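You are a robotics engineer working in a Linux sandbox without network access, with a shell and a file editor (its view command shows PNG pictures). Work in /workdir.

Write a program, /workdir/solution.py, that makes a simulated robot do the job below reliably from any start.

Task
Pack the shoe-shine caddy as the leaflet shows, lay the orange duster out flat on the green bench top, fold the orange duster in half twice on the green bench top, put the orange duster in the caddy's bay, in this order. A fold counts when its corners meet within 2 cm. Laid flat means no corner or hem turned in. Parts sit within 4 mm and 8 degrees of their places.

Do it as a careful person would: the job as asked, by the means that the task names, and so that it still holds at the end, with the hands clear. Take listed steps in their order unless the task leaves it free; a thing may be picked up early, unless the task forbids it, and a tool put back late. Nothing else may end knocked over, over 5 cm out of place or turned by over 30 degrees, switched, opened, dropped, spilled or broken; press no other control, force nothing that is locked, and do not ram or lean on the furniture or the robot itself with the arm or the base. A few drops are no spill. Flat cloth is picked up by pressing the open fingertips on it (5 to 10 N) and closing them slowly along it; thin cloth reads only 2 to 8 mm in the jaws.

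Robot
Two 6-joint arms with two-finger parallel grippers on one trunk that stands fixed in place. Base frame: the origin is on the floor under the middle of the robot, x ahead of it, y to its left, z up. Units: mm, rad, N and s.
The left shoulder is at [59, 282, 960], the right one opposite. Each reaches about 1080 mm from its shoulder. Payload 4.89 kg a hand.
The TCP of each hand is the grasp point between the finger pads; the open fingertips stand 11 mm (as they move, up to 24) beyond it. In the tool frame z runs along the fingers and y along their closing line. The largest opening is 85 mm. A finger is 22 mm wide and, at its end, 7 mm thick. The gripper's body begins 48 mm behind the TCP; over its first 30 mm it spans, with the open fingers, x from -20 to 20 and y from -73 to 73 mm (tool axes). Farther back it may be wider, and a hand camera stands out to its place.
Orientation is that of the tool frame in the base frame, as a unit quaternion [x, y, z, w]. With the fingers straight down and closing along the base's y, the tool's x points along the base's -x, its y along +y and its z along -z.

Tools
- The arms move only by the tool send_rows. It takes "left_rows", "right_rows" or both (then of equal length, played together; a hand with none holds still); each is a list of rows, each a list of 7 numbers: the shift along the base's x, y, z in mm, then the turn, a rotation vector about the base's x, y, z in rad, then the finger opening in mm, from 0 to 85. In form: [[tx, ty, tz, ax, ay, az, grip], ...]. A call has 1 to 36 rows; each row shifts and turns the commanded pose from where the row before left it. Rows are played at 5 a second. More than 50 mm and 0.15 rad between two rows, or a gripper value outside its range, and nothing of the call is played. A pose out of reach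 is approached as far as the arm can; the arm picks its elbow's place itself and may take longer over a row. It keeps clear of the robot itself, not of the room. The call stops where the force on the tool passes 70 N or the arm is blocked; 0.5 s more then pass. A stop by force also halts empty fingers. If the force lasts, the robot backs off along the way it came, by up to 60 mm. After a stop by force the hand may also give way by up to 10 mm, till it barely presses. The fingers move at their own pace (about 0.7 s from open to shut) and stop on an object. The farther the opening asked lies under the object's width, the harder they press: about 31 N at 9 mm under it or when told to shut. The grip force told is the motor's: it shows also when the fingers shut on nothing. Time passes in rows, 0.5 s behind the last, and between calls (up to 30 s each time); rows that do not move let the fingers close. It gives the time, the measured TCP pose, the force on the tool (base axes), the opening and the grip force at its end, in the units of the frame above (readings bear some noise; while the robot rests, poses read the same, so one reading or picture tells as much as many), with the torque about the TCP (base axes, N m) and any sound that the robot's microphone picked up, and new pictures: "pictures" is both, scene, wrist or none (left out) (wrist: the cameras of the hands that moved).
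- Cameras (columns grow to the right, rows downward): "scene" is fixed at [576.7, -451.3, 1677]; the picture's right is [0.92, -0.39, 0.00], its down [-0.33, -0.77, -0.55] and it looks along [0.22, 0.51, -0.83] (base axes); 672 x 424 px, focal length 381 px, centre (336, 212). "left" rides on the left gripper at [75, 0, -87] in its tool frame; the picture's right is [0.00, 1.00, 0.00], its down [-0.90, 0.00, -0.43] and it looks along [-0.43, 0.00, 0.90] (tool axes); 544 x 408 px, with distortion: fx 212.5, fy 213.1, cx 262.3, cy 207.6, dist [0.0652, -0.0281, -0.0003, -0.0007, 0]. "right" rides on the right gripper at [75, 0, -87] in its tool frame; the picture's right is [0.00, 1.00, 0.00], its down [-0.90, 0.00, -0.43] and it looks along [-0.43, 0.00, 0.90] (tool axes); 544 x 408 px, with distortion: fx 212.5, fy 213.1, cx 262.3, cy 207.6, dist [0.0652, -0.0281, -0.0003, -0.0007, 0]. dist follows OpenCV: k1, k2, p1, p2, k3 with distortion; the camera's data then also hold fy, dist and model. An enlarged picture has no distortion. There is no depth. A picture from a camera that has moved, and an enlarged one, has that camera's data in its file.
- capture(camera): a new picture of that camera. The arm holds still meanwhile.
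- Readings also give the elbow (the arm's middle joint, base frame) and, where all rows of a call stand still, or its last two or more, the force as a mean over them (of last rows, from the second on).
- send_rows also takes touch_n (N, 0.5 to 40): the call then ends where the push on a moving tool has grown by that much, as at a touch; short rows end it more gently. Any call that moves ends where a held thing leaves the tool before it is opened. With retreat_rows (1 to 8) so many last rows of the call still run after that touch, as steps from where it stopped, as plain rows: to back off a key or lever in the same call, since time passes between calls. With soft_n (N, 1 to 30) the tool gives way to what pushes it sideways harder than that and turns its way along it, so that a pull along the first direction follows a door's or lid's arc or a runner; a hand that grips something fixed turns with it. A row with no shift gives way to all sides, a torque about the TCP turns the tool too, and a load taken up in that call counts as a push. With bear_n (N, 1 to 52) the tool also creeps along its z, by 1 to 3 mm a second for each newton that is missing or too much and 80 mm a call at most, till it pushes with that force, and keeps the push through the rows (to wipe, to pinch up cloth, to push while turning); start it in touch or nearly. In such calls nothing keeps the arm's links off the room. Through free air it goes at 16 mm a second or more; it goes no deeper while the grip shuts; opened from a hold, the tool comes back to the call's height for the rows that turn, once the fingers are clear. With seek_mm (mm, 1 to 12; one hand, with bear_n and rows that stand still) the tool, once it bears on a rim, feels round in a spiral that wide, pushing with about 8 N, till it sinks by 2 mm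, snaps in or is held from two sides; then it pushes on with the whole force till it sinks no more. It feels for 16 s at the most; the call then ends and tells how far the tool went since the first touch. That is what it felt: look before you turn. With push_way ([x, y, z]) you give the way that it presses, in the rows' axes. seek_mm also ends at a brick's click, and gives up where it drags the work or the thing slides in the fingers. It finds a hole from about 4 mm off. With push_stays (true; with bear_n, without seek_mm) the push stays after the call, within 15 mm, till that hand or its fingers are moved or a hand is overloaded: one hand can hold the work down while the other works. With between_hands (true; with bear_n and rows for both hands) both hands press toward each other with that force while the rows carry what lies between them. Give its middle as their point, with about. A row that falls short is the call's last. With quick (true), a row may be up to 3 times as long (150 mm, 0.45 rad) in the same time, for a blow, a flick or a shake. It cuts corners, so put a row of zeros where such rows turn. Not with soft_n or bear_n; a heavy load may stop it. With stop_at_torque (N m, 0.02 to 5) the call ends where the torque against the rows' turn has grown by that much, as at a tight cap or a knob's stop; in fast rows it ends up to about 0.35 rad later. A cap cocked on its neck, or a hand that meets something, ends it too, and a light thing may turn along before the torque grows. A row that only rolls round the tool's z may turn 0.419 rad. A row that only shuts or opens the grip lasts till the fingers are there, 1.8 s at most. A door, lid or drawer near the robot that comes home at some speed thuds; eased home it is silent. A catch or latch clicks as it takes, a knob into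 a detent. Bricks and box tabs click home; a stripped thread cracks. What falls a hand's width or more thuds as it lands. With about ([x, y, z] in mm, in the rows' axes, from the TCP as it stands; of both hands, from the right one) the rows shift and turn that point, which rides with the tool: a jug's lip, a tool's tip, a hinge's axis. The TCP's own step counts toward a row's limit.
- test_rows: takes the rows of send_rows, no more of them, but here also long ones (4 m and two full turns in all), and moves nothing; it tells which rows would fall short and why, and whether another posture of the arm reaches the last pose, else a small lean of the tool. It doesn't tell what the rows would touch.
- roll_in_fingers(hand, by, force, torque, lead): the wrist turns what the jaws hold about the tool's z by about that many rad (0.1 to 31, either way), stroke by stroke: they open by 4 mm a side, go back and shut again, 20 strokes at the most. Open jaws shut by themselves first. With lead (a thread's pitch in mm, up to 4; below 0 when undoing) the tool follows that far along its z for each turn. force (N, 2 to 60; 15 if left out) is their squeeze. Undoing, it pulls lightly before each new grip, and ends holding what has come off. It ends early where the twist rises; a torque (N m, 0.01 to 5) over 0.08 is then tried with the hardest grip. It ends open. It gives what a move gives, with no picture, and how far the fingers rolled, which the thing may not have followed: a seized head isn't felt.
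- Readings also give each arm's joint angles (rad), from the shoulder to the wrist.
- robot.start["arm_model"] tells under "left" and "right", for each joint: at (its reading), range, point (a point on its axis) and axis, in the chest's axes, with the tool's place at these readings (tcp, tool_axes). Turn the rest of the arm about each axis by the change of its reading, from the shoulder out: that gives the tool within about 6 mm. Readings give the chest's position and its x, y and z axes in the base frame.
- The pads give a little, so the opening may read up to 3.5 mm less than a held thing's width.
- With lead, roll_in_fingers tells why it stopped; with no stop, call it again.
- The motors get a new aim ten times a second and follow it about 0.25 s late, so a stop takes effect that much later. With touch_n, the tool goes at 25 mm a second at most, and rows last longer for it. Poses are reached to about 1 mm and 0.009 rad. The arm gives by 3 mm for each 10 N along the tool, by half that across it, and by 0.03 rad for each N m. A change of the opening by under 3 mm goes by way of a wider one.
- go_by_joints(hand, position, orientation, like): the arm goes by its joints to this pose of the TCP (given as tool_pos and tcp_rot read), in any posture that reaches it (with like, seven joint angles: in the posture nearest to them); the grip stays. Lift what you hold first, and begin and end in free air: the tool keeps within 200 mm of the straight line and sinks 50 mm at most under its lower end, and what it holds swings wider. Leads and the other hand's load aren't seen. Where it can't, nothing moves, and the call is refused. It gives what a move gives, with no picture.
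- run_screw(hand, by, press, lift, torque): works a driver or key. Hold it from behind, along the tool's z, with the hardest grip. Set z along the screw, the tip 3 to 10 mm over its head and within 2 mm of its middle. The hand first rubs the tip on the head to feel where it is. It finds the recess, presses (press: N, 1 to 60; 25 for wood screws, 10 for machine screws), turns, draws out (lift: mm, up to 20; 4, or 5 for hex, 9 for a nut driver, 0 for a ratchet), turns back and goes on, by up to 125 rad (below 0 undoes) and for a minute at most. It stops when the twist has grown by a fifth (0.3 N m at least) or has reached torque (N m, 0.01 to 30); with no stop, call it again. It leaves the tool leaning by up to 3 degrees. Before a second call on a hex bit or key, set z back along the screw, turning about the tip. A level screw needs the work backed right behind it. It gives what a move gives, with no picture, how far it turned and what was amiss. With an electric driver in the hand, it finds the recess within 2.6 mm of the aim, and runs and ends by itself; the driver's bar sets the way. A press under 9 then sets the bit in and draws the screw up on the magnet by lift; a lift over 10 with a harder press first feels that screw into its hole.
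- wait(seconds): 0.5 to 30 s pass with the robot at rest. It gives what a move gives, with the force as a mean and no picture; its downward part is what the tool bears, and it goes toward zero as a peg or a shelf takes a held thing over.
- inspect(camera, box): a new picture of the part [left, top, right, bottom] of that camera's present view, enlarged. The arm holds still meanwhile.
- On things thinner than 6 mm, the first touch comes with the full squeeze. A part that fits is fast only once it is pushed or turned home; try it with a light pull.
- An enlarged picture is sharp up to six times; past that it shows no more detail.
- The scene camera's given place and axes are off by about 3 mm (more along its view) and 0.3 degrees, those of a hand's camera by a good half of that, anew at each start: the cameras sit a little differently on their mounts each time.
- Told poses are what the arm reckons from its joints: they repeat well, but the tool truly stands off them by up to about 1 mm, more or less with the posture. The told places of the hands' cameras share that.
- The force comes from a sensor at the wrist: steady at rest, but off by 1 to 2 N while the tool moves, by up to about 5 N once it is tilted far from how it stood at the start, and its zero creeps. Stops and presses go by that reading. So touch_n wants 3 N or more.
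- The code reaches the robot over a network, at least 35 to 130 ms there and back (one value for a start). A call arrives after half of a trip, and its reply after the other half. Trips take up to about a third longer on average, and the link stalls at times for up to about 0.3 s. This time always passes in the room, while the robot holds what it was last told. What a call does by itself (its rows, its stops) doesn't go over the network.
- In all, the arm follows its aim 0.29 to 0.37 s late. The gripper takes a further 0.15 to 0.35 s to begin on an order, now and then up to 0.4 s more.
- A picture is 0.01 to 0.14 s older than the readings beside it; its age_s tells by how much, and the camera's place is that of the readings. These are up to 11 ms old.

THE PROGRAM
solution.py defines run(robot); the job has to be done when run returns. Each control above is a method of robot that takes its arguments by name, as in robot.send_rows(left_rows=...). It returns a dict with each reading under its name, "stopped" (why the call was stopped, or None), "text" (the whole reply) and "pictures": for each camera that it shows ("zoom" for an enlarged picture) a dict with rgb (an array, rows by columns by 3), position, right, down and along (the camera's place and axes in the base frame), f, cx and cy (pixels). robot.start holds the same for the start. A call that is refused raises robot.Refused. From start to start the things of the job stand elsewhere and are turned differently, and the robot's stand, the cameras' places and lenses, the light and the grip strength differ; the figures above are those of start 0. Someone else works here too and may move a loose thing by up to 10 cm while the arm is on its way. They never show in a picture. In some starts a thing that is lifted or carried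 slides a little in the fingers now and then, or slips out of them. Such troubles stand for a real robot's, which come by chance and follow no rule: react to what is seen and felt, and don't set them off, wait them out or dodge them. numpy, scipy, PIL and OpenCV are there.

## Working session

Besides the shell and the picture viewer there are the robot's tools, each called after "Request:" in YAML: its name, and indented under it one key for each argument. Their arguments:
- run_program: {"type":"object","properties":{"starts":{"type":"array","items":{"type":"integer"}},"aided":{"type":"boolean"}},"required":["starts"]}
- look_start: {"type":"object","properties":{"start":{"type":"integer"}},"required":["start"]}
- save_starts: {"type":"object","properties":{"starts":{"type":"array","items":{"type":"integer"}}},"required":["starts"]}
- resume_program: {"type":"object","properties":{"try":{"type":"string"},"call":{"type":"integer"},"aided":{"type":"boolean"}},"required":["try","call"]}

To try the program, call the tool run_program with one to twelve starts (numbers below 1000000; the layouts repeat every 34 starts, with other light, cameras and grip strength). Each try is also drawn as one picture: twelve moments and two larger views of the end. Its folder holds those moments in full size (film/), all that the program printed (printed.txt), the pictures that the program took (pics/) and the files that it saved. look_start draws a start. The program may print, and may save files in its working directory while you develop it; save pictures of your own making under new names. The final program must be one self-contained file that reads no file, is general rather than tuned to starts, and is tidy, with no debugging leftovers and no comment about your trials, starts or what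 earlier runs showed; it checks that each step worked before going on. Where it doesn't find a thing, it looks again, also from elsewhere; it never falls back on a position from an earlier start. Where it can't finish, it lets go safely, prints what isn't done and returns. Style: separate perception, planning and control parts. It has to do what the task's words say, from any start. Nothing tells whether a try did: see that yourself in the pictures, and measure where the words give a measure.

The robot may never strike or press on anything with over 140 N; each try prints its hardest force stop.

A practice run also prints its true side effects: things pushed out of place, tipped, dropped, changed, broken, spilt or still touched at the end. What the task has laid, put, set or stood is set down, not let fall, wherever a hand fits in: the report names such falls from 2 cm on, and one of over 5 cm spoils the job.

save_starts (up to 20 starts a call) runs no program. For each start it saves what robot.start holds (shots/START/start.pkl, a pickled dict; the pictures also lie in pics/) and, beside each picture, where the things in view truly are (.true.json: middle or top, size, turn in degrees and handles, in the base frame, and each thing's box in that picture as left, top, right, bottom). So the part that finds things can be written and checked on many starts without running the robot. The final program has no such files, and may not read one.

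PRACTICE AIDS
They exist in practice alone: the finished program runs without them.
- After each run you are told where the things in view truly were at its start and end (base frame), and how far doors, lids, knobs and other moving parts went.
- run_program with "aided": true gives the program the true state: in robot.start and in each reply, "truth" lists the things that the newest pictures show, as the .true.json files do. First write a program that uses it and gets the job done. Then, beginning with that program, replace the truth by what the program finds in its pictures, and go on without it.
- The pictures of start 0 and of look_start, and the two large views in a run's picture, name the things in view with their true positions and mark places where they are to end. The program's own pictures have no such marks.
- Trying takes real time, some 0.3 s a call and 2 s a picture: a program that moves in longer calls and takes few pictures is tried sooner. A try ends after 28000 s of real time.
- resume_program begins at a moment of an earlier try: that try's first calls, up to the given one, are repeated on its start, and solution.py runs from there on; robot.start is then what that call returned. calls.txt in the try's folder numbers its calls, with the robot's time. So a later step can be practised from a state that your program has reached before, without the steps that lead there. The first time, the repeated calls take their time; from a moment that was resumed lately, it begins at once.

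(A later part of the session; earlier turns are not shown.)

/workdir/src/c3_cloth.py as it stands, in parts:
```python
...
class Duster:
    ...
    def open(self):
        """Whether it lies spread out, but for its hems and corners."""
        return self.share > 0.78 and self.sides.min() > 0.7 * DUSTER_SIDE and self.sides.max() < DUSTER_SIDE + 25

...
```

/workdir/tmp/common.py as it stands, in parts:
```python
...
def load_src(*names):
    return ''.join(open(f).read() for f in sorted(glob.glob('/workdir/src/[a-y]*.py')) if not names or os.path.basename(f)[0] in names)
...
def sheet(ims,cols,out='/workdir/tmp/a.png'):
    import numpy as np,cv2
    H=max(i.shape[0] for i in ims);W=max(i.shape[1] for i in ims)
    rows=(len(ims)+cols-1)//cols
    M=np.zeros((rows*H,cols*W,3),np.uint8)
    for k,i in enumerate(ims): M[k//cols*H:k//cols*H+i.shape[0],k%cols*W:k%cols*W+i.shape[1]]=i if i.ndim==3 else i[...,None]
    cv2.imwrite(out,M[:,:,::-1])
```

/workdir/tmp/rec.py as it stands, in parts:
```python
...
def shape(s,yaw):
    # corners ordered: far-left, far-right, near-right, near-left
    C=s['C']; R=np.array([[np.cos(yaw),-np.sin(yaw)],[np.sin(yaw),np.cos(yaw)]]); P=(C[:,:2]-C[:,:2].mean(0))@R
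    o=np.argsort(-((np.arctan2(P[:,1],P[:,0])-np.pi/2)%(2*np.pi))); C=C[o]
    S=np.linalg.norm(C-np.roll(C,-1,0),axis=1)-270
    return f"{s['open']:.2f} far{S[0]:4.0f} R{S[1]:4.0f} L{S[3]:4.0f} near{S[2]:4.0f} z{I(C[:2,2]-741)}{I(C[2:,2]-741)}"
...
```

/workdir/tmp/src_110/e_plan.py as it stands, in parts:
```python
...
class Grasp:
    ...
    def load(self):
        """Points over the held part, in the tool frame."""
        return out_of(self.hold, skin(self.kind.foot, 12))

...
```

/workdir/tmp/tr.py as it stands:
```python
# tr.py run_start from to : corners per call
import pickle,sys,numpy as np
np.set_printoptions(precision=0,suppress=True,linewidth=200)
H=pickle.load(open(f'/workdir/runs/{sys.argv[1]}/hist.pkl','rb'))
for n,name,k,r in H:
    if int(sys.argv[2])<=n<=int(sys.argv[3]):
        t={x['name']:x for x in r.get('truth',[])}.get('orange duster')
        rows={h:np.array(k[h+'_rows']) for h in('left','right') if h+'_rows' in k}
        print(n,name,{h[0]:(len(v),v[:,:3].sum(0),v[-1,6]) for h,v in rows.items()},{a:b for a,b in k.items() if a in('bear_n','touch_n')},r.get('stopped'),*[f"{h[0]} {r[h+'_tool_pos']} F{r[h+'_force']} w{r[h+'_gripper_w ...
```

```bash
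cd /workdir; python3 tmp/tr.py 111_start323 284 300 | cut -c1-300; echo; python3 tmp/tr.py 111_start312 296 324| cut -c1-300; echo; grep -n "PUSHED" exp/*.py | cut -c1-700; python3 tmp/tr.py 111_start313 258 270| cut -c1-300
```

```text
284 inspect {} {} None [[624.0, 593.0, 746.0], [632.0, 600.0, 745.0], [636.0, 592.0, 750.0], [621.0, 593.0, 745.0]]
285 send_rows {'l': (7, array([-268.,  -21.,   47.]), np.float64(85.0))} {} None l [390.2, 479.5, 1119.6] F[0.3, 1.1, 0.2] w85.2 [[624.0, 593.0, 746.0], [632.0, 600.0, 745.0], [636.0, 592.0, 750.0], [621.0, 593.0, 745.0]]
286 send_rows {'r': (12, array([223., 451.,  -8.]), np.float64(85.0))} {} None r [682.5, 70.5, 1071.7] F[1.1, 0.5, 0.4] w84.7 [[624.0, 593.0, 746.0], [632.0, 600.0, 745.0], [636.0, 592.0, 750.0], [621.0, 593.0, 745.0]]
287 inspect {} {} None [[624.0, 593.0, 746.0], [632.0, 600.0, 745.0], [636.0, 592.0, 750.0], [621.0, 593.0, 745.0]]
288 send_rows {'r': (12, array([-222., -451.,    8.]), np.float64(85.0))} {} None r [460.6, -380.5, 1080.9] F[0.5, 1.2, -0.8] w84.7 [[624.0, 593.0, 746.0], [632.0, 600.0, 745.0], [636.0, 592.0, 750.0], [621.0, 593.0, 745.0]]
289 send_rows {'l': (17, array([ 346.,  -20., -300.]), np.float64(80.0))} {} None l [736.2, 459.2, 819.3] F[-1.0, 0.9, 0.8] w80.4 [[624.0, 593.0, 746.0], [632.0, 600.0, 745.0], [636.0, 592.0, 750.0], [621.0, 593.0, 745.0]]
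290 send_rows {'l': (1, array([  0.,   0., -39.]), np.float64(80.0))} {} None l [736.8, 460.8, 780.3] F[-0.5, 0.5, 0.2] w80.4 [[624.0, 593.0, 746.0], [632.0, 600.0, 745.0], [636.0, 592.0, 750.0], [621.0, 593.0, 745.0]]
291 send_rows {'l': (4, array([ -0.,  -1., -25.]), np.float64(80.0))} {'touch_n': 6} None l [736.1, 459.0, 754.4] F[-0.6, 0.6, 0.8] w80.4 [[624.0, 593.0, 746.0], [632.0, 600.0, 745.0], [636.0, 592.0, 750.0], [621.0, 593.0, 745.0]]
292 send_rows {'l': (34, array([-193.,  120.,   50.]), np.float64(80.0))} {} None l [543.3, 578.5, 804.8] F[-0.4, 0.5, 0.3] w80.4 [[409.0, 642.0, 694.0], [411.0, 648.0, 697.0], [404.0, 642.0, 699.0], [417.0, 639.0, 690.0]]
293 send_rows {'l': (11, array([-91.,   3., 267.]), np.float64(85.0))} {} None l [452.1, 581.9, 1071.7] F[0.2, 0.3, 0.3] w85.2 [[410.0, 642.0, 694.0], [411.0, 648.0, 697.0], [404.0, 642.0, 699.0], [417.0, 639.0, 690.0]]
294 inspect {} {} None [[410.0, 642.0, 694.0], [411.0, 648.0, 697.0], [404.0, 642.0, 699.0], [417.0, 639.0, 690.0]]
295 send_rows {'l': (8, array([ 170., -254.,    1.]), np.float64(85.0))} {} None l [622.4, 327.9, 1073.1] F[-0.6, 1.3, 0.5] w85.2 [[410.0, 642.0, 694.0], [411.0, 648.0, 697.0], [404.0, 642.0, 699.0], [417.0, 639.0, 690.0]]
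296 inspect {} {} None [[410.0, 642.0, 694.0], [411.0, 648.0, 697.0], [404.0, 642.0, 699.0], [417.0, 639.0, 690.0]]
297 send_rows {'l': (7, array([-232.,  152.,   47.]), np.float64(85.0))} {} None l [390.1, 480.0, 1119.8] F[-0.4, 0.9, 0.2] w85.2 [[410.0, 642.0, 694.0], [411.0, 648.0, 697.0], [404.0, 642.0, 699.0], [417.0, 639.0, 690.0]]
298 send_rows {'r': (6, array([159., 132.,  -9.]), np.float64(85.0))} {} None r [619.9, -248.6, 1071.8] F[0.9, -0.3, 0.1] w84.7 [[410.0, 642.0, 694.0], [411.0, 648.0, 697.0], [404.0, 642.0, 699.0], [417.0, 639.0, 690.0]]
299 inspect {} {} None [[410.0, 642.0, 694.0], [411.0, 648.0, 697.0], [404.0, 642.0, 699.0], [417.0, 639.0, 690.0]]
300 send_rows {'r': (8, array([-31., 293.,   0.]), np.float64(85.0))} {} None r [588.7, 45.2, 1072.9] F[0.5, 0.1, -0.2] w84.7 [[410.0, 642.0, 694.0], [411.0, 648.0, 697.0], [404.0, 642.0, 699.0], [417.0, 639.0, 690.0]]

296 inspect {} {} None [[453.0, 606.0, 741.0], [458.0, 603.0, 751.0], [462.0, 605.0, 751.0], [453.0, 605.0, 750.0]]
297 send_rows {'l': (3, array([-72.,  40.,  48.]), np.float64(85.0))} {} None l [389.5, 480.2, 1120.3] F[0.3, 0.0, -0.4] w84.8 [[453.0, 606.0, 741.0], [458.0, 603.0, 751.0], [462.0, 605.0, 751.0], [453.0, 605.0, 750.0]]
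298 send_rows {'r': (13, array([ 86., 560., -48.]), np.float64(85.0))} {} None r [475.2, 80.2, 1072.1] F[0.1, 0.2, -0.7] w84.0 [[453.0, 606.0, 741.0], [458.0, 603.0, 751.0], [462.0, 605.0, 751.0], [453.0, 605.0, 750.0]]
299 inspect {} {} None [[453.0, 606.0, 741.0], [458.0, 603.0, 751.0], [462.0, 605.0, 751.0], [453.0, 605.0, 750.0]]
300 send_rows {'r': (13, array([ -85., -560.,   48.]), np.float64(85.0))} {} None r [390.1, -480.2, 1119.8] F[0.3, 0.6, -0.7] w84.0 [[453.0, 606.0, 741.0], [458.0, 603.0, 751.0], [462.0, 605.0, 751.0], [453.0, 605.0, 750.0]]
301 send_rows {'l': (26, array([ 140.,  -37., -300.]), np.float64(80.0))} {} None l [529.0, 442.6, 820.5] F[0.1, 0.0, 0.2] w79.6 [[453.0, 606.0, 741.0], [458.0, 603.0, 751.0], [462.0, 605.0, 751.0], [453.0, 605.0, 750.0]]
302 send_rows {'l': (1, array([  1.,   1., -41.]), np.float64(80.0))} {} None l [529.6, 444.2, 780.1] F[0.6, 0.1, 0.1] w79.6 [[453.0, 606.0, 741.0], [458.0, 603.0, 751.0], [462.0, 605.0, 751.0], [453.0, 605.0, 750.0]]
303 send_rows {'l': (4, array([ -0.,  -1., -25.]), np.float64(80.0))} {'touch_n': 6} None l [529.8, 443.2, 754.6] F[-0.6, -0.2, 0.5] w79.6 [[453.0, 606.0, 741.0], [458.0, 603.0, 751.0], [462.0, 605.0, 751.0], [453.0, 605.0, 750.0]]
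304 send_rows {'l': (35, array([-169.,  165.,   50.]), np.float64(80.0))} {} None l [359.0, 608.7, 804.3] F[-0.2, -0.2, 0.6] w79.6 [[280.0, 769.0, 741.0], [285.0, 765.0, 751.0], [289.0, 768.0, 752.0], [281.0, 767.0, 751.0]]
305 send_rows {'l': (19, array([-64.,  74., 268.]), np.float64(85.0))} {} None l [295.3, 682.7, 1072.9] F[-0.4, 0.1, -0.5] w85.2 [[280.0, 769.0, 741.0], [285.0, 765.0, 751.0], [289.0, 768.0, 752.0], [281.0, 767.0, 751.0]]
306 inspect {} {} None [[280.0, 769.0, 741.0], [285.0, 765.0, 751.0], [289.0, 768.0, 752.0], [281.0, 767.0, 751.0]]
307 send_rows {'l': (10, array([  60.,   61., -253.]), np.float64(80.0))} {} None l [356.5, 743.7, 820.0] F[0.0, 0.0, 0.1] w80.4 [[280.0, 769.0, 741.0], [285.0, 765.0, 751.0], [289.0, 768.0, 752.0], [281.0, 767.0, 751.0]]
308 send_rows {'l': (1, array([ -1.,   0., -40.]), np.float64(80.0))} {} None l [355.4, 743.9, 779.3] F[0.6, 0.3, 0.3] w80.4 [[280.0, 769.0, 741.0], [285.0, 765.0, 751.0], [289.0, 768.0, 752.0], [281.0, 767.0, 751.0]]
309 send_rows {'l': (4, array([  0.,  -0., -24.]), np.float64(80.0))} {'touch_n': 6} None l [355.7, 744.1, 754.8] F[0.0, -0.3, 0.2] w80.4 [[280.0, 769.0, 741.0], [285.0, 765.0, 751.0], [289.0, 768.0, 752.0], [281.0, 767.0, 751.0]]
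310 send_rows {'l': (17, array([  1., -47.,  50.]), np.float64(80.0))} {} None l [356.9, 695.7, 805.0] F[0.1, -0.2, -0.6] w80.4 [[287.0, 743.0, 741.0], [291.0, 738.0, 751.0], [296.0, 739.0, 751.0], [287.0, 741.0, 751.0]]
311 send_rows {'l': (11, array([-81., -41., 267.]), np.float64(85.0))} {} None l [276.4, 655.5, 1072.1] F[0.2, 0.3, 0.0] w85.2 [[287.0, 743.0, 741.0], [291.0, 738.0, 751.0], [296.0, 739.0, 751.0], [287.0, 741.0, 751.0]]
312 inspect {} {} None [[287.0, 743.0, 741.0], [291.0, 738.0, 751.0], [296.0, 739.0, 751.0], [287.0, 741.0, 751.0]]
313 send_rows {'l': (21, array([-122.,   27., -230.]), np.float64(85.0))} {} None l [153.6, 682.3, 841.9] F[-2.4, -3.8, -2.1] w85.2 [[287.0, 743.0, 741.0], [291.0, 738.0, 751.0], [296.0, 739.0, 751.0], [287.0, 741.0, 751.0]]
314 send_rows {'l': (6, array([   1.,   -0., -102.]), np.float64(85.0))} {} None l [155.2, 682.4, 740.4] F[-2.0, -4.2, -2.6] w85.2 [[287.0, 743.0, 741.0], [291.0, 738.0, 751.0], [296.0, 739.0, 751.0], [287.0, 741.0, 751.0]]
315 send_rows {'l': (12, array([ 57., -17.,  51.]), np.float64(85.0))} {'touch_n': 8} None l [212.2, 664.4, 792.3] F[-2.2, -3.6, -2.9] w85.2 [[287.0, 743.0, 741.0], [290.0, 738.0, 750.0], [295.0, 739.0, 751.0], [287.0, 741.0, 750.0]]
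316 send_rows {'l': (9, array([-20.,   6., -35.]), np.float64(8.0))} {} None l [191.7, 670.3, 757.7] F[-2.1, -4.0, -3.1] w6.0 [[287.0, 743.0, 741.0], [290.0, 738.0, 750.0], [295.0, 739.0, 751.0], [287.0, 741.0, 750.0]]
317 send_rows {'l': (1, array([0., 0., 0.]), np.float64(0.0))} {} None l [191.7, 670.3, 757.8] F[-1.9, -4.1, -2.5] w6.0 [[287.0, 743.0, 741.0], [290.0, 738.0, 750.0], [295.0, 739.0, 751.0], [287.0, 741.0, 750.0]]
318 send_rows {'l': (36, array([ 277., -420.,  237.]), np.float64(0.0))} {} None l [468.2, 251.0, 994.9] F[-0.1, -0.7, -0.6] w4.8 [[530.0, 281.0, 909.0], [552.0, 223.0, 917.0], [545.0, 258.0, 910.0], [543.0, 257.0, 908.0]]
319 send_rows {'l': (26, array([ -66., -157., -192.]), np.float64(0.0))} {} None l [402.5, 92.8, 802.6] F[1.4, 0.4, 1.2] w4.8 [[431.0, 7.0, 753.0], [416.0, -20.0, 769.0], [421.0, -23.0, 767.0], [422.0, -16.0, 765.0]]
320 send_rows {'l': (2, array([0., 0., 0.]), np.float64(27.0))} {} None l [402.5, 92.7, 802.6] F[1.6, 0.3, 1.2] w26.8 [[431.0, 6.0, 753.0], [416.0, -18.0, 772.0], [421.0, -22.0, 771.0], [422.0, -15.0, 768.0]]
321 send_rows {'l': (3, array([25., 25., 35.]), np.float64(27.0))} {} None l [428.3, 118.3, 837.7] F[1.3, 0.3, 1.5] w26.8 [[431.0, 7.0, 753.0], [415.0, -17.0, 775.0], [421.0, -21.0, 774.0], [422.0, -14.0, 772.0]]
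322 send_rows {'l': (16, array([-38., 362., 282.]), np.float64(85.0))} {} None l [389.7, 479.6, 1119.7] F[0.2, -0.4, -0.4] w85.2 [[431.0, 7.0, 753.0], [415.0, -17.0, 775.0], [421.0, -21.0, 775.0], [422.0, -14.0, 772.0]]
323 send_rows {'r': (22, array([-35., 528., -48.]), np.float64(85.0))} {} None r [355.6, 47.3, 1072.2] F[-0.1, 0.5, -0.6] w84.0 [[431.0, 7.0, 753.0], [415.0, -17.0, 775.0], [421.0, -21.0, 775.0], [422.0, -14.0, 772.0]]
324 inspect {} {} None [[431.0, 7.0, 753.0], [415.0, -17.0, 775.0], [421.0, -21.0, 775.0], [422.0, -14.0, 772.0]]

exp/all.py:72:        print('PUSHED',*packet(way,spine),f'st {d.stagger(way-spine):.0f}',f'turn {push.turn:.2f} by',ints(push.shift),'off',ints(pk.middle-e.middle),f'{wrap(angle_of(spine)-angle_of(e.folds[0])):.2f} over {b-pk.corners[0,0]:.0f} true',ints(b-own()[0,0]),'z',ints(own()[0,2]-741))
258 send_rows {'r': (23, array([-187., -734.,  319.]), np.float64(85.0))} {} None r [390.5, -480.0, 1120.3] F[-0.6, 0.5, -0.4] w84.4 [[547.0, 260.0, 750.0], [658.0, 503.0, 754.0], [653.0, 505.0, 745.0], [543.0, 258.0, 745.0]]
259 send_rows {'l': (17, array([ -21., -125.,  271.]), np.float64(85.0))} {} None l [657.0, 350.1, 1072.4] F[0.2, -0.5, -0.7] w84.8 [[547.0, 260.0, 750.0], [658.0, 503.0, 754.0], [653.0, 505.0, 745.0], [543.0, 258.0, 745.0]]
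260 inspect {} {} None [[547.0, 260.0, 750.0], [658.0, 503.0, 754.0], [653.0, 505.0, 745.0], [543.0, 258.0, 745.0]]
261 send_rows {'l': (4, array([  15., -122.,   -0.]), np.float64(85.0))} {} None l [671.5, 227.9, 1071.7] F[-0.3, -0.9, -0.6] w84.8 [[547.0, 260.0, 750.0], [658.0, 503.0, 754.0], [653.0, 505.0, 745.0], [543.0, 258.0, 745.0]]
262 inspect {} {} None [[547.0, 260.0, 750.0], [658.0, 503.0, 754.0], [653.0, 505.0, 745.0], [543.0, 258.0, 745.0]]
263 send_rows {'l': (5, array([-16., 126.,  70.]), np.float64(85.0))} {} None l [655.0, 353.7, 1142.4] F[0.2, -0.6, -1.1] w84.8 [[547.0, 260.0, 750.0], [658.0, 503.0, 754.0], [653.0, 505.0, 745.0], [543.0, 258.0, 745.0]]
264 inspect {} {} None [[547.0, 260.0, 750.0], [658.0, 503.0, 754.0], [653.0, 505.0, 745.0], [543.0, 258.0, 745.0]]
265 send_rows {'l': (8, array([-265.,  126.,  -22.]), np.float64(85.0))} {} None l [391.5, 479.3, 1119.6] F[-0.1, -0.7, -0.1] w84.8 [[547.0, 260.0, 750.0], [658.0, 503.0, 754.0], [653.0, 505.0, 745.0], [543.0, 258.0, 745.0]]
266 send_rows {'r': (8, array([282., 132., -48.]), np.float64(85.0))} {} None r [673.0, -348.6, 1071.4] F[-0.7, 0.0, -0.6] w84.4 [[547.0, 260.0, 750.0], [658.0, 503.0, 754.0], [653.0, 505.0, 745.0], [543.0, 258.0, 745.0]]
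267 inspect {} {} None [[547.0, 260.0, 750.0], [658.0, 503.0, 754.0], [653.0, 505.0, 745.0], [543.0, 258.0, 745.0]]
268 send_rows {'r': (8, array([-32., 294.,   1.]), np.float64(85.0))} {} None r [641.0, -55.2, 1072.6] F[-1.1, -0.2, -0.5] w84.4 [[547.0, 260.0, 750.0], [658.0, 503.0, 754.0], [653.0, 505.0, 745.0], [543.0, 258.0, 745.0]]
269 inspect {} {} None [[547.0, 260.0, 750.0], [658.0, 503.0, 754.0], [653.0, 505.0, 745.0], [543.0, 258.0, 745.0]]
270 send_rows {'r': (12, array([-251., -425.,   47.]), np.float64(85.0))} {} None r [390.3, -479.9, 1119.5] F[-0.6, 0.6, -0.5] w84.4 [[547.0, 260.0, 750.0], [658.0, 503.0, 754.0], [653.0, 505.0, 745.0], [543.0, 258.0, 745.0]]
```

```bash
cd /workdir; cat src/c3_cloth.py; cat src/h_work.py
```

```text
# ======================================================================================
# Perception: the duster
# ======================================================================================

ALONG_HEM = 13.0  # from a corner to the middle of the fingers that work on it
FLAT = 10.0  # how far a hem or corner of the flat duster may seem to fall short


def orangeness(rgb):
    """Above zero on the duster, below it on the green bench; half-way at the border."""
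    rgb = rgb.astype(np.float32)
    return (rgb[..., 0] - 1.1 * rgb[..., 1]) / (rgb[..., 0] + rgb[..., 1] + 20.0)


@dataclass
class Corner:
    """A sharp tip of the duster's outline. Its two sides run from it in the outline's sense."""
    tip: np.ndarray
    before: np.ndarray
    after: np.ndarray
    score: float

    @property
    def inward(self):
        return unit(self.before + self.after)


def trace_outline(mask, grid):
    """The largest outline of a mask, anticlockwise in the base frame, a point each mm."""
    contours, _ = cv2.findContours(mask.astype(np.uint8), cv2.RETR_EXTERNAL, cv2.CHAIN_APPROX_NONE)
    if not contours:
        return None
    line = grid.place(max(contours, key=cv2.contourArea)[:, 0, ::-1])
    if len(line) < 50:
        return None
    line = ndimage.gaussian_filter1d(line, 1.0, axis=0, mode="wrap")
    if cv2.contourArea(line.astype(np.float32), True) < 0:
        line = line[::-1]
    line = np.vstack([line, line[:1]])
    run = np.r_[0, np.cumsum(np.linalg.norm(np.diff(line, axis=0), axis=1))]
    marks = np.arange(0, run[-1], 1.0)
    return np.c_[np.interp(marks, run, line[:, 0]), np.interp(marks, run, line[:, 1])]


def fit_line(points):
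    """A point of the line, its way from the first point to the last, and the misfit."""
    middle = points.mean(0)
    _, spread, axes = np.linalg.svd(points - middle, full_matrices=False)
    way = axes[0] * np.sign((points[-1] - points[0]) @ axes[0])
    return middle, way, spread[1] / np.sqrt(len(points))


def cross2(a, b):
    return a[..., 0] * b[..., 1] - a[..., 1] * b[..., 0]


def find_corners(outline):
    """The outline's tips, best first: sharp, square ones with straight sides score near 1."""
    count = len(outline)
    back, forth = np.roll(outline, 9, 0) - outline, np.roll(outline, -9, 0) - outline
    bend = np.pi - np.arctan2(cross2(forth, back), np.sum(forth * back, 1)) % (2 * np.pi)
    peaks = (bend == ndimage.maximum_filter1d(bend, 19, mode="wrap")) & (bend > 0.6)
    corners = []
    for i in np.flatnonzero(peaks):
        sides = [outline[(i + sense * np.arange(4, 46)) % count] for sense in (-1, 1)]
        (a, way_a, _), (b, way_b, _) = [fit_line(side[:16]) for side in sides]
        if cross2(way_b, way_a) < 0.25:
            continue
        tip = a + way_a * cross2(b - a, way_b) / cross2(way_a, way_b)
        (_, before, misfit_a), (_, after, misfit_b) = [fit_line(side) for side in sides]
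        opening = np.arctan2(cross2(after, before), after @ before)
        blunt = max(np.linalg.norm(outline - tip, axis=1).min() - 1.0, 0.0)
        skew = (opening - np.pi / 2) / (0.3 if opening > np.pi / 2 else 0.5)
        flaws = skew ** 2 + (blunt / 1.5) ** 2 + (misfit_a ** 2 + misfit_b ** 2) / 1.2 ** 2
        corners.append(Corner(tip if blunt < 3 else outline[i], before, after, float(1 / (1 + flaws))))
    return sorted(corners, key=lambda corner: -corner.score)


@dataclass
class Flaw:
    """A hem or corner that falls short of the full square."""
    way: np.ndarray  # out of the square
    depth: float
    spots: list  # points of the square's rim, each with the depth there


@dataclass(frozen=True, eq=False)
class Packet:
    """The duster folded twice."""
    middle: np.ndarray
    folds: np.ndarray  # the ways from its middle to its first fold and to its second

    @property
    def corners(self):
        """The loose corner, where the duster's own four meet, and the three others."""
        return self.middle + DUSTER_SIDE / 4 * np.array([(-1, -1), (-1, 1), (1, 1), (1, -1)]) @ self.folds

    @property
    def inward(self):
        return unit(self.folds.sum(0))

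    def moved(self, turn, shift):
        return Packet(self.middle + shift, self.folds @ turn2(turn).T)


@dataclass
class Duster:
    """The duster as it shows from above."""
    outline: np.ndarray
    whole: bool = True  # whether the sight took in all of it
    shadows: callable = None  # gives how dark the thin shadows on it are, at some points
    lines: callable = None  # the same for the faint lines that its edges draw where they lie on it

    @staticmethod
    def oblong(middle, way, length, width):
        """How it would show, neatly folded."""
        rim = Prism(length / 2, width / 2, 0, 0).rim(0)[:, :2]
        outline = np.linspace(rim, np.roll(rim, -1, 0), 100, endpoint=False).swapaxes(0, 1).reshape(-1, 2)
        return Duster(middle + outline @ turn2(angle_of(way)).T)

    @cached_property
    def share(self):
        """The part of its full area that it covers."""
        return cv2.contourArea(self.outline.astype(np.float32)) / DUSTER_SIDE ** 2

    @cached_property
    def middle(self):
        return (self.outline.min(0) + self.outline.max(0)) / 2

    @cached_property
    def corners(self):
        """The tips that may be its own corners, the likeliest first. Spread out, it has all four, however blunt."""
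        found = find_corners(self.outline)
        rounded = [Corner(tip, unit(before - tip), unit(after - tip), 0.05)
                   for before, tip, after in zip(np.roll(self.tips, 1, 0), self.tips, np.roll(self.tips, -1, 0))
                   if self.open and all(np.linalg.norm(tip - corner.tip) > 30 for corner in found)]
        return found + rounded

    @cached_property
    def box(self):
        """The sides and the turn of the smallest box round it."""
        _, sides, degrees = cv2.minAreaRect(self.outline.astype(np.float32))
        return sides, np.radians(degrees)

    @property
    def yaws(self):
        """The ways out of the four sides of that box."""
        return self.box[1] + np.arange(4) * np.pi / 2

    @cached_property
    def tips(self):
        """The outermost points toward the corners of that box, anticlockwise."""
        return self.outline[(self.outline @ heading(self.yaws + np.pi / 4)).argmax(0)]

    def tip_toward(self, way):
        return self.tips[(self.tips @ way).argmax()]

    @property
    def sides(self):
        return np.linalg.norm(np.roll(self.tips, -1, 0) - self.tips, axis=1)

    @property
    def side_middles(self):
        return (np.roll(self.tips, -1, 0) + self.tips) / 2

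    @property
    def diagonals(self):
        return np.linalg.norm(self.tips[:2] - self.tips[2:], axis=1)

    def as_packet(self, folds):
        """How it lies, folded twice with its folds facing about these ways.
        It is measured out from the corner where they meet, as the other ones may droop."""
        corner = (self.outline @ folds.sum(0)).argmax()
        sides = (self.outline[(corner + sense * np.arange(15, 100)) % len(self.outline)] for sense in (-1, 1))
        inward = sum(fit_line(side)[1] for side in sides)
        folds = folds @ turn2(angle_of(-inward) - angle_of(folds.sum(0))).T
        return Packet(((self.outline @ folds.T).max(0) - 2 - DUSTER_SIDE / 4) @ folds, folds)

    def inset(self, point):
        """How far a point lies inside its outline."""
        return cv2.pointPolygonTest(self.outline.astype(np.float32), tuple(map(float, point)), True)

    def misfit(self, length, width):
        """By how much its sides and diagonals differ from those of an oblong, at the most."""
        return max(np.abs(np.sort(self.sides) - (width, width, length, length)).max(),
                   np.abs(self.diagonals - np.hypot(length, width)).max())

    def stagger(self, way):
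        """How far the top layer's corner lies inside the others, at the tip toward a way."""
        side = (self.tips @ way).argmax()
        outward = heading(self.yaws[[side, (side + 1) % 4]]).T
        near = self.outline[np.linalg.norm(self.outline - self.tips[side], axis=1) < 45]
        apex = (near @ outward.T).max(0) @ outward
        along, depth, slope = np.meshgrid(np.arange(12, 56, 2), np.arange(46), np.arange(-0.24, 0.25, 0.04), indexing="ij")
        lanes = np.stack([along, depth + slope * (along - 6)], -1)
        insets = []
        for axes in (outward, outward[::-1]):
            dark = np.median(self.lines(apex - lanes @ axes), axis=0).max(1)
            insets += list(np.flatnonzero((dark == ndimage.maximum_filter1d(dark, 7)) & (dark > 0.02)))
        blunt = -self.inset(apex)
        return max(max(insets, default=0) + blunt / 2, 1.8 * blunt)

    def is_halved(self, way, slack):
        """Whether it lies folded once, its corners meeting on the side that faces a way."""
        half = DUSTER_SIDE / 2
        return (self.misfit(DUSTER_SIDE, half) < 16 + slack and np.all(np.sort(self.box[0]) < np.add((half + 9, DUSTER_SIDE + 15), slack))
                and max(self.stagger(way + side * left_of(way)) for side in (-1, 1)) < 21 + slack)

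    def is_quartered(self, loose, slack):
        """Whether it lies folded twice, its corners meeting at the tip toward `loose`."""
        half = DUSTER_SIDE / 2
        return self.misfit(half, half) < 25 and max(self.box[0]) < half + 10 + slack and self.stagger(loose) < 17.5 + slack

    def lies_in_bay(self, caddy):
        return BAY.side_distance(into(caddy, np.c_[self.outline, np.zeros(len(self.outline))])).max() < 4

    @property
    def open(self):
        """Whether it lies spread out, but for its hems and corners."""
        return self.share > 0.78 and self.sides.min() > 0.7 * DUSTER_SIDE and self.sides.max() < DUSTER_SIDE + 25

    def reach(self, yaw, across):
        """Where the outline begins and ends along a way, on a line so far to its left."""
        local = self.outline @ turn2(yaw)
        off = np.abs(local[:, 1] - across)
        along = local[off < off.min() + 1.0, 0]
        return along.min(), along.max()

    @cached_property
    def flaws(self):
        """How far each hem and each corner may be turned in. What a width lacks is laid to both its ends."""
        flaws = []
        for yaw in self.yaws:
            across = self.outline @ left_of(heading(yaw))
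            stations = np.linspace(across.min() + 18, across.max() - 18, 4)
            spans = np.array([self.reach(yaw, y) for y in stations])
            depths = DUSTER_SIDE - np.ptp(spans, axis=1)
            rim = np.c_[spans[:, 0] + DUSTER_SIDE, stations] @ turn2(yaw).T
            flaws.append(Flaw(heading(yaw), depths[1:3].max(), [spot for spot in zip(rim, depths) if spot[1] > 4]))
        for yaw in self.yaws + np.pi / 4:
            chord = (self.outline @ heading(yaw)).max() - 20
            low, high = self.reach(yaw - np.pi / 2, chord)
            depth = (high - low) / 2 - 20
            flaws.append(Flaw(heading(yaw), depth, [(turn2(yaw) @ (chord + 20 + depth, -(low + high) / 2), depth)]))
        return flaws

    def flap_shows(self, flaw):
        """Whether something lies turned in on top there: its edge then casts a shadow."""
        aside = np.arange(-10, 11, 5)[:, None] * left_of(flaw.way)
        bands = (rim - (depth + np.arange(3, depth + 14))[:, None, None] * flaw.way + aside for rim, depth in flaw.spots)
        return any(np.median(self.shadows(band).max(0)) > 0.1 for band in bands)

    @property
    def turned_in(self):
        if not self.open:
            return np.inf
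        return max(0.7 * self.misfit(DUSTER_SIDE, DUSTER_SIDE), *(flaw.depth for flaw in self.flaws))

    def lanes(self, way):
        """The ends and the middle of the side that faces a way, and the way square out of that side."""
        side = np.argmax((np.roll(self.tips, -1, 0) - self.tips) @ left_of(way) / self.sides)
        a, b = self.tips[side], self.tips[(side + 1) % 4]
        along = unit(b - a)
        return [a + ALONG_HEM * along, (a + b) / 2, b - ALONG_HEM * along], -left_of(along)

    def curl(self, rim, outward):
        """How far in from a point of the rim the shadow of a turned-back hem or fold lies; 0 if there is none."""
        depths = np.arange(6, 92)
        lane = rim - depths[:, None, None] * outward + np.arange(-6, 7, 3)[:, None] * left_of(outward)
        shadow = np.median(ndimage.maximum_filter1d(self.shadows(lane), 5, axis=0), axis=1)
        return depths[shadow > 0.14].max(initial=2) - 2


def thin_shadows(rgb, mask):
    """How much darker than its surroundings each pixel well inside a mask is."""
    light = cv2.GaussianBlur(np.log(rgb[..., :2].sum(2, dtype=np.float32) + 10), (0, 0), 1.0)
    core = ndimage.binary_erosion(mask, iterations=4)
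    return (ndimage.grey_closing(light * core, 11) - light) * core


def faint_lines(rgb, mask):
    """How much darker than its close neighbours each pixel inside a mask is."""
    light = np.log(rgb[..., :2].sum(2, dtype=np.float32) + 10)
    core = np.float32(ndimage.binary_erosion(mask, iterations=3))
    fine, coarse = (cv2.GaussianBlur(light * core, (0, 0), blur) / (cv2.GaussianBlur(core, (0, 0), blur) + 1e-6) for blur in (0.8, 2.5))
    return (coarse - fine) * core


def find_duster(sight, scene, z):
    """The duster's outline on the level plane at height z, or None."""
    pixels = np.moveaxis(np.indices(sight.hidden.shape)[::-1], 0, -1)
    hidden, wooden = sight.hidden.copy(), np.uint8(~scene.on_bench(sight.on_plane(pixels, BENCH_Z)[..., :2], 8))
    for frame, piece in scene.things():
        sight.cover(wooden if piece in (BAY, *BAY_WALLS) else hidden, out_of(frame, piece.corners))
    orange = sight.likeness["orange"]
    if not (orange > 0.7).any():
        return None
    warmth = sight.tones[..., 1] + 0.35 * sight.tones[..., 0]  # the same in light and in shade
    warmer_than_wood = warmth - np.median(warmth[orange > 0.7]) + 0.1
    dye = np.where(wooden, warmer_than_wood > 0, orange + sight.likeness["brown"] + sight.likeness["red"])
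    border = np.where(wooden, warmer_than_wood, orangeness(sight.rgb) - 0.03)

    def dyed_patch(grid, iterations):
        points = grid.points(z)
        dyed = (sight.sample(dye, points) > 0.5) & sight.shows(points, hidden) & scene.on_bench(points[..., :2], -70)
        return large_patches(ndimage.binary_opening(dyed, iterations=iterations)), points

    coarse = Grid(scene.bench - 70, scene.bench + BENCH_SIZE, 4.0)
    patch, points = dyed_patch(coarse, 1)
    if sight.sample(orange, points)[patch].sum() * coarse.step ** 2 < 2000:
        return None
    grid = Grid(points[patch].min(0)[:2] - 120, points[patch].max(0)[:2] + 120, 1.0)
    patch, points = dyed_patch(grid, 2)
    mask = ndimage.binary_dilation(patch, iterations=4) & (sight.sample(border, points) > 0)
    mask = ndimage.binary_opening(ndimage.binary_fill_holes(ndimage.binary_closing(mask, iterations=2)))
    outline = trace_outline(mask, grid)
    cut = ndimage.binary_dilation(mask, iterations=3) & ~sight.shows(points)
    marks = (partial(grid.read, find(sight.sample(sight.rgb, points), mask)) for find in (thin_shadows, faint_lines))
    return None if outline is None else Duster(outline, not cut.any(), *marks)


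class Workplace:
    """Leads the hands round the things on the bench and keeps the scene up to date."""

    FREE_OF_FINGERS = (100, 0, 425, 243)
    # Two rounds of spots to look at, in the caddy's frame.
    SURVEY = (((-110, -260), (-110, -430), (70, -430), (220, -370), (90, -240)),
              ((0, -330), (-100, 0), (120, 0), (300, -250), (-100, 260), (150, 260)))

    def __init__(self, robot):
        self.hands = Hands(robot)
        self.arms = self.hands.arms
        self.scene = Scene([Part(kind, colour) for kind in LEAFLET_ORDER for colour in kind.colours])
        self.chance = np.random.default_rng(0)

    def obstacles(self, hand, but=None):
        """What a hand has to keep clear of once the other one is parked."""
        return obstacles_for(self.arms, self.scene, hand, but)

    def follow(self, paths, **options):
        """Go through poses in free air."""
        stop = self.hands.move(paths, **options)
        if stop or any(np.linalg.norm(self.hands.pose(hand).pos - way[-1].pos) > 14 for hand, way in paths.items()):
            raise Trouble(stop or "a hand fell short of its goal")

    def lead(self, hand, goal, opening):
        """Take an empty hand to a pose, round the other one as it stands."""
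        arm, start = self.arms[hand], self.hands.pose(hand)
        if np.linalg.norm(start.pos - goal.pos) < 3 and start.turn_to(goal) < 0.03:
            return
        obstacles = obstacles_for(self.arms, self.scene, hand, other_at=self.hands.pose(other(hand)))
        way = plan_way(arm, start, goal, max(opening, self.hands.width(hand)), obstacles)
        if way is None:
            raise NoWay(f"no clear way for the {hand} hand")
        self.follow({hand: way}, opening={hand: opening}, rest=1)

    def park(self, hand):
        self.lead(hand, parked_pose(self.arms[hand], self.scene), 85.0)

    def travel(self, hand, goal, opening=85.0):
        """Take an empty hand to a pose, the other one out of its way."""
        self.park(other(hand))
        self.lead(hand, goal, opening)

    def bring(self, goals, opening):
        """Take one empty hand or both to their poses."""
        starts = {hand: self.hands.pose(hand) for hand in goals}
        if all(np.linalg.norm((starts[hand].pos - goal.pos)[:2]) < 110 for hand, goal in goals.items()) and len(goals) > 1:
            paths = {hand: [starts[hand].toward(goal, share) for share in (0.25, 0.5, 0.75, 1)] for hand, goal in goals.items()}
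            if paths_are_clear(self.arms, self.scene, paths, 85):
                self.follow({hand: [goal] for hand, goal in goals.items()}, opening=dict.fromkeys(goals, opening))
                return
        first, *second = sorted(goals, key=lambda hand: np.linalg.norm(self.hands.pose(hand).pos - goals[hand].pos))
        self.travel(first, goals[first], opening)
        for hand in second:
            self.lead(hand, goals[hand], opening)

    def rise(self, hand, by):
        """Draw a hand straight up, and toward its shoulder where it could not reach otherwise."""
        arm, pose = self.arms[hand], self.hands.pose(hand)
        inward = at(unit((arm.base - pose.pos)[:2]), 0)
        ways = [[pose.moved(30 * UP), pose.moved(by * UP + back * inward)] for back in (0, 15, -15, 40)]
        self.hands.move({hand: next((way for way in ways if arm.reaches(way[-1])), ways[0][:1])}, step=25)

    def let_go(self):
        """Lower whatever a hand still holds till it touches, open the jaws, and lift the hands off the work."""
        hands = self.hands
        for hand in HANDS:
            if hands.holds(hand):
                hands.work_jaws({hand: [0, 0]})
            if hands.holds(hand):
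                hands.move({hand: [hands.pose(hand).at_height(BENCH_Z + 25)]}, step=10, touch_n=4)
                hands.work_jaws({hand: [min(hands.width(hand) + 12, 85)] * 2})
            if hands.pose(hand).pos[2] < BENCH_Z + 140:
                self.rise(hand, 90)

    def go_to_look(self, hand, target, distance, turn=0.0):
        """Bring a hand's camera over a point; tells whether the arm can do that."""
        poses = look_poses(self.arms[hand], at(target, BENCH_Z), distance, self.obstacles(hand), turn)
        for pose in itertools.islice(poses, 0, 7, 3):
            try:
                self.travel(hand, pose)
                return True
            except NoWay:
                continue
        return False

    def look(self, hand, target, distance, turn=0.0):
        """Sights from over a point: one, or none where the arm can't get there."""
        return [self.hands.sight(hand, self.FREE_OF_FINGERS)] if self.go_to_look(hand, target, distance, turn) else []

    def nearer_hand(self, xy):
        return min(HANDS, key=lambda hand: np.linalg.norm(self.arms[hand].base[:2] - xy[:2]) + 120 * (hand == "left"))

    def get_bearings(self):
        """Find the caddy, the bench and the leaflet from high above, and learn how the cameras sit."""
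        scene, sights, best = self.scene, [], 0.65
        for target in ((540, -80), (720, -120), (450, -130), (600, 100), (850, 0)):
            if best < 0.8 and self.go_to_look("right", target, 560, turn=-0.4):
                sights.append(self.hands.sight("right"))
                caddy, found = find_caddy(sights[-1], scene)
                if found > best:
                    scene.caddy, best = caddy, found
        if scene.caddy is None:
            raise Trouble("the caddy is not to be seen")
        for spot in ((170, 0, 0), (-100, -330, 0)):
            scene.bench = find_bench(sights)
            if self.go_to_look("right", out_of(scene.caddy, spot), 520, turn=-0.3):
                sights.append(self.hands.sight("right"))
        scene.bench = find_bench(sights)
        scene.leaflet = min(filter(None, (find_leaflet(sight, scene) for sight in sights)),
                            key=lambda pieces: pieces[0][1].half_width, default=[])
        for hand in HANDS:
            self.calibrate(hand)

    def calibrate(self, hand):
        """Learn how a hand's camera sits by looking at the caddy from several sides."""
        target = out_of(self.scene.caddy, (60, 0, 0))
        for _ in range(2):
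            sights = [sight for distance, turn in ((260, -1.9), (400, 0.0), (260, 1.4))
                      for sight in self.look(hand, target, distance, turn)]
            mount, caddy, found = fit_mount(sights, self.scene.caddy)
            if len(sights) > 1 and found > 0.6:
                self.hands.mounts[hand], self.scene.caddy = mount, caddy
                return
            self.refind_caddy(hand)
        raise Trouble(f"the {hand} camera can't make out the caddy")

    def refind_caddy(self, hand):
        for distance, turn in ((480, 0.0), (560, 0.8)):
            if self.go_to_look(hand, out_of(self.scene.caddy, (-60, 0, 0)), distance, turn):
                caddy, found = find_caddy(self.hands.sight(hand), self.scene)
                if found > 0.65:
                    self.scene.caddy = caddy
                    return
        raise Trouble("the caddy is lost from sight")

    def check_caddy(self, hand):
        """Make sure that the caddy stands where it did, else find it anew."""
        for sight in self.look(hand, self.scene.caddy[:2, 3], 420):
            caddy, found = fit_caddy(sight, self.scene)
            note("caddy", None, caddy, found)
            if found > 0.6:
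                self.scene.caddy = caddy
                return
        self.refind_caddy(hand)

    def check_parts(self, sight):
        """Forget the places of loose parts that the sight shows not to be there."""
        for part in self.scene.loose:
            shown = None if part.frame is None else top_shown(sight, part.kind, part.frame)
            if shown is not None and shown < 0.75:
                part.lose(part.frame[:2, 3])

    def spots_round(self, hand, xy):
        """Three spots round a point, from over which it shows from different sides; other ones each time."""
        outward = angle_of(xy - self.arms[hand].base[:2]) + self.chance.uniform(-0.4, 0.4)
        return xy + np.array([(20, 135), (-110, 0), (20, -135)]) @ turn2(outward).T

    def search(self, part, spots):
        """Look for a part that may lie anyhow, round one spot after the other."""
        tried = []
        for spot in spots:
            hand = self.nearer_hand(spot)
            sights = [sight for target in self.spots_round(hand, spot) for sight in self.look(hand, target, 420)]
            note("wide", part, sights, spot)
            for xy in stray_spots(sights, self.scene, part, spot):
                if part.frame is None and all(np.linalg.norm(xy - before) > 25 for before in tried):
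                    tried.append(xy)
                    part.frame = find_stray(self.look_closely(xy), self.scene, part, xy)
            if part.frame is not None:
                return

    def look_closely(self, xy):
        hand, box = self.nearer_hand(xy), Prism.disc(65, BENCH_Z, BENCH_Z + 80, tuple(xy)).corners
        return [self.hands.close_up(hand, box) for target in self.spots_round(hand, xy) if self.go_to_look(hand, target, 300)]

    def survey(self):
        """Search the bench for the upright parts whose place is not known, beside the caddy first."""
        scene, sights = self.scene, []
        for spots in self.SURVEY:
            for spot in spots:
                sights += self.look("right" if spot[1] <= 0 else "left", out_of(scene.caddy, at(spot, 0)), 400)
            for sight in sights:
                self.check_parts(sight)
            find_parts(sights, scene)
            if not scene.missing:
                return
```

```bash
cd /workdir/tmp; cat common.py; cat ../src/c1_see.py; cat > pv.py <<'E'
from common import *
exec(load_src('a','b','c'))
ims=[]
for spec in sys.argv[3:]:
    r,ns=spec.split(':'); d=f'/workdir/runs/{r}'; ns=[int(x) for x in ns.split(',')]
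    L={n:p for n,c,p,t in pickle.load(open(d+'/log.pkl','rb')) if c=='zoom' and n in ns}
    for n in ns:
        im=L[n]['rgb']; w=int(sys.argv[2]); ims.append(cv2.resize(im,(w,int(w*im.shape[0]/im.shape[1]))))
sheet(ims,int(sys.argv[1]))
E
python3 pv.py 3 520 111_start313:260,262,264 111_start319:260,262 111_start323:294
```

```text
import glob,pickle,json,os,sys
def load_src(*names):
    return ''.join(open(f).read() for f in sorted(glob.glob('/workdir/src/[a-y]*.py')) if not names or os.path.basename(f)[0] in names)
def truth(i):
    T={}
    for c in ('scene','left','right'):
        for t in json.load(open(f'/workdir/shots/{i}/pics/000_{c}.true.json'))['things']: T[t['name']]=t
    return T
def start(i): return pickle.load(open(f'/workdir/shots/{i}/start.pkl','rb'))
def sheet(ims,cols,out='/workdir/tmp/a.png'):
    import numpy as np,cv2
    H=max(i.shape[0] for i in ims);W=max(i.shape[1] for i in ims)
    rows=(len(ims)+cols-1)//cols
    M=np.zeros((rows*H,cols*W,3),np.uint8)
    for k,i in enumerate(ims): M[k//cols*H:k//cols*H+i.shape[0],k%cols*W:k%cols*W+i.shape[1]]=i if i.ndim==3 else i[...,None]
    cv2.imwrite(out,M[:,:,::-1])


# ======================================================================================
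# Perception: colours and outlines
# ======================================================================================

EDGE_CONTRAST = 0.035


class Sight(View):
    """A view in which each pixel is weighed against the known colours."""

    @cached_property
    def tones(self):
        """Each pixel in the measures of COLOURS."""
        rgb = cv2.GaussianBlur(self.rgb.astype(np.float32), (0, 0), 0.7)
        red, green, blue = np.moveaxis(rgb, -1, 0)
        bench = (green > 1.1 * red) & (green > 1.06 * blue) & (green > 35)
        base = np.median(rgb[bench], 0) if bench.mean() > 0.01 else np.array([100.0, 125.0, 97.0])
        logs = np.log(rgb + 8) - np.log(base + 8)
        return np.dstack([logs.mean(2), logs[..., 0] - logs[..., 1], logs[..., 2] - logs[..., 1]]
                         ).astype(np.float32)

    @cached_property
    def likeness(self):
        """For each known colour, how surely each pixel is of it, from 0 to 1."""
        odds = {name: np.exp(-0.5 * colour_misfit(self.tones, name)) for name in COLOURS}
        total = sum(odds.values()) + 1e-3
        return {name: (odd / total).astype(np.float32) for name, odd in odds.items()}


def colour_misfit(tones, name):
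    """How ill tones fit a colour that shade may darken and gloss may take part of the way to cream."""
    matt = np.float32(COLOURS[name])
    slack = 0.07 + 0.11 * np.hypot(*matt[1:])
    misfits = []
    for gloss in (0.0,) if name in ("wood", "cream", "orange") else (0.0, 0.25, 0.5):
        light, red, blue = np.moveaxis(tones - matt - gloss * (np.float32(COLOURS["cream"]) - matt), -1, 0)
        misfits.append((light / np.where(light < 0, 0.45, 0.3)) ** 2
                       + (red ** 2 + blue ** 2) / slack ** 2 + 2 * gloss)
    return np.minimum.reduce(misfits)


def colour_map(sights, points, colour):
    """How surely the points are of a colour in every sight that shows them; NaN where none does."""
    maps = [np.where(sight.shows(points), sight.sample(sight.likeness[colour], points), np.nan)
            for sight in sights]
    return np.fmin.reduce(maps)


def top_map(sights, points, colour):
    """How surely the points lie on something of a colour. Gloss only adds light, so the colour is
    judged in the sight that shows each point darkest."""
    lights = np.array([np.where(sight.shows(points), sight.sample(sight.tones[..., 0], points), np.inf)
                       for sight in sights])
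    colours = np.array([colour_map([sight], points, colour) for sight in sights])
    bare = np.fmax.reduce([colour_map([sight], points, "green") for sight in sights])
    return (1 - bare) * np.take_along_axis(colours, lights.argmin(0)[None], 0)[0]


def search_shape(shown, grid, shape, yaws, allowed=True):
    """Where a flat shape best fills a colour map and its surroundings don't: score, place, yaw."""
    reach = int((np.hypot(shape.half_length, shape.half_width) + 6 * grid.step) / grid.step)
    offsets = (np.stack(np.indices((2 * reach + 1,) * 2), -1) - reach) * grid.step
    seen, shown = np.isfinite(shown).astype(np.float32), np.nan_to_num(shown).astype(np.float32)

    def mean_over(kernel):
        kernel = (kernel / kernel.sum()).astype(np.float32)
        total, share = (cv2.filter2D(image, -1, kernel, borderType=cv2.BORDER_CONSTANT)
                        for image in (shown, seen))
        return total / np.maximum(share, 0.7)

    best = (-1.0, None, 0.0)
    for yaw in yaws:
        beyond = shape.side_distance(offsets @ turn2(yaw)) / grid.step
        score = np.where(allowed, mean_over(beyond < -0.5) - mean_over((beyond > 1) & (beyond < 5)), -1.0)
        cell = np.unravel_index(score.argmax(), score.shape)
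        if score[cell] > best[0]:
            best = (float(score[cell]), grid.place(cell), yaw)
    return best


def line_points(view, frame, corners, hidden):
    """Points along the convex outline of some corners, and its outward normals in the picture."""
    pixels = view.project(out_of(frame, corners))
    hull = cv2.convexHull(pixels.astype(np.float32), returnPoints=False)[:, 0]
    ends = np.roll(hull, -1)
    sides = pixels[ends] - pixels[hull]
    lengths = np.linalg.norm(sides, axis=1)
    run = np.r_[0, np.cumsum(lengths)]
    marks = np.arange(0.5, run[-1], max(4.0, run[-1] / 160))
    side = np.searchsorted(run, marks) - 1
    share = ((marks - run[side]) / lengths[side])[:, None]
    points = corners[hull[side]] * (1 - share) + corners[ends[side]] * share
    normals = sides[side, ::-1] * [1, -1] / lengths[side, None]
    shown = view.shows(out_of(frame, points), hidden)
    return points[shown], normals[shown]


def outline_points(view, frame, pieces, hidden, rims=()):
    """What the view should show of a thing's outlines: those of its pieces and of some flat rims."""
    lines = [line_points(view, frame, rim, hidden) for rim in rims]
    hidden = hidden.copy()
    eye = into(frame, view.origin)
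    for piece in sorted(pieces, key=lambda piece: piece.distance(eye)):
        lines.append(line_points(view, frame, piece.corners, hidden))
        view.cover(hidden, out_of(frame, piece.corners))
    return [np.vstack(column) for column in zip(*lines)]


def nearest_edges(view, places, normals, reach):
    """The pixels where the colour changes most, up to reach mm along each normal; mm a pixel; and whether
    that change is an edge's."""
    scale = np.maximum((places - view.origin) @ view.axes[2], 1.0) / view.focal[0]
    steps = np.linspace(-1, 1, 41)
    probes = steps * (reach / scale + 1.0)[:, None]
    pixels = (view.project(places)[:, None] + probes[..., None] * normals[:, None]).astype(np.float32)
    roots = cv2.GaussianBlur(np.sqrt(view.rgb.astype(np.float32) + 8), (0, 0), 0.9)
    change = np.gradient(cv2.remap(roots, pixels[..., 0], pixels[..., 1], cv2.INTER_CUBIC), axis=1)
    change = ndimage.gaussian_filter1d(change, 1.5, axis=1)
    strength = np.abs(change.mean(2)) + 3 * change.std(2)
    best = (strength * (1 - 0.5 * steps ** 2)).argmax(1)
    return pixels[np.arange(len(best)), best], scale, strength.max(1) > EDGE_CONTRAST


def fit_outlines(views, frame_for, spread, pieces, rims=(), reaches=(4.0, 2.5, 1.5, 1.5)):
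    """Fit a thing's outlines to the views. frame_for(values, view) is its frame for some values,
    which are expected within spread of zero. Gives the values and the share of outline found."""
    values, spread = np.zeros(len(spread)), np.array(spread, float)
    for reach in reaches:
        found = []
        for view in views:
            frame = frame_for(values, view)
            points, normals = outline_points(view, frame, pieces, view.hidden, rims)
            if len(points):
                found.append((view, points, normals, *nearest_edges(view, out_of(frame, points), normals, reach)))
        if sum(len(one[1]) for one in found) < 15:
            return values, 0.0

        def gaps(values):
            return np.concatenate([np.sum((view.project(out_of(frame_for(values, view), points)) - pixels)
                                          * normals, 1) * scale for view, points, normals, pixels, scale, _ in found])

        def misfits(values):
            gap = gaps(values) / (0.3 * reach)
            return np.r_[0.5 * np.sign(gap) * np.sqrt(np.log1p(gap ** 2)), values / spread]

        values = optimize.least_squares(misfits, values, x_scale=spread, max_nfev=20).x
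    scales, clear = (np.concatenate([one[column] for one in found]) for column in (4, 5))
    return values, float(np.mean(clear & (np.abs(gaps(values)) < np.maximum(scales, 0.8))))
```

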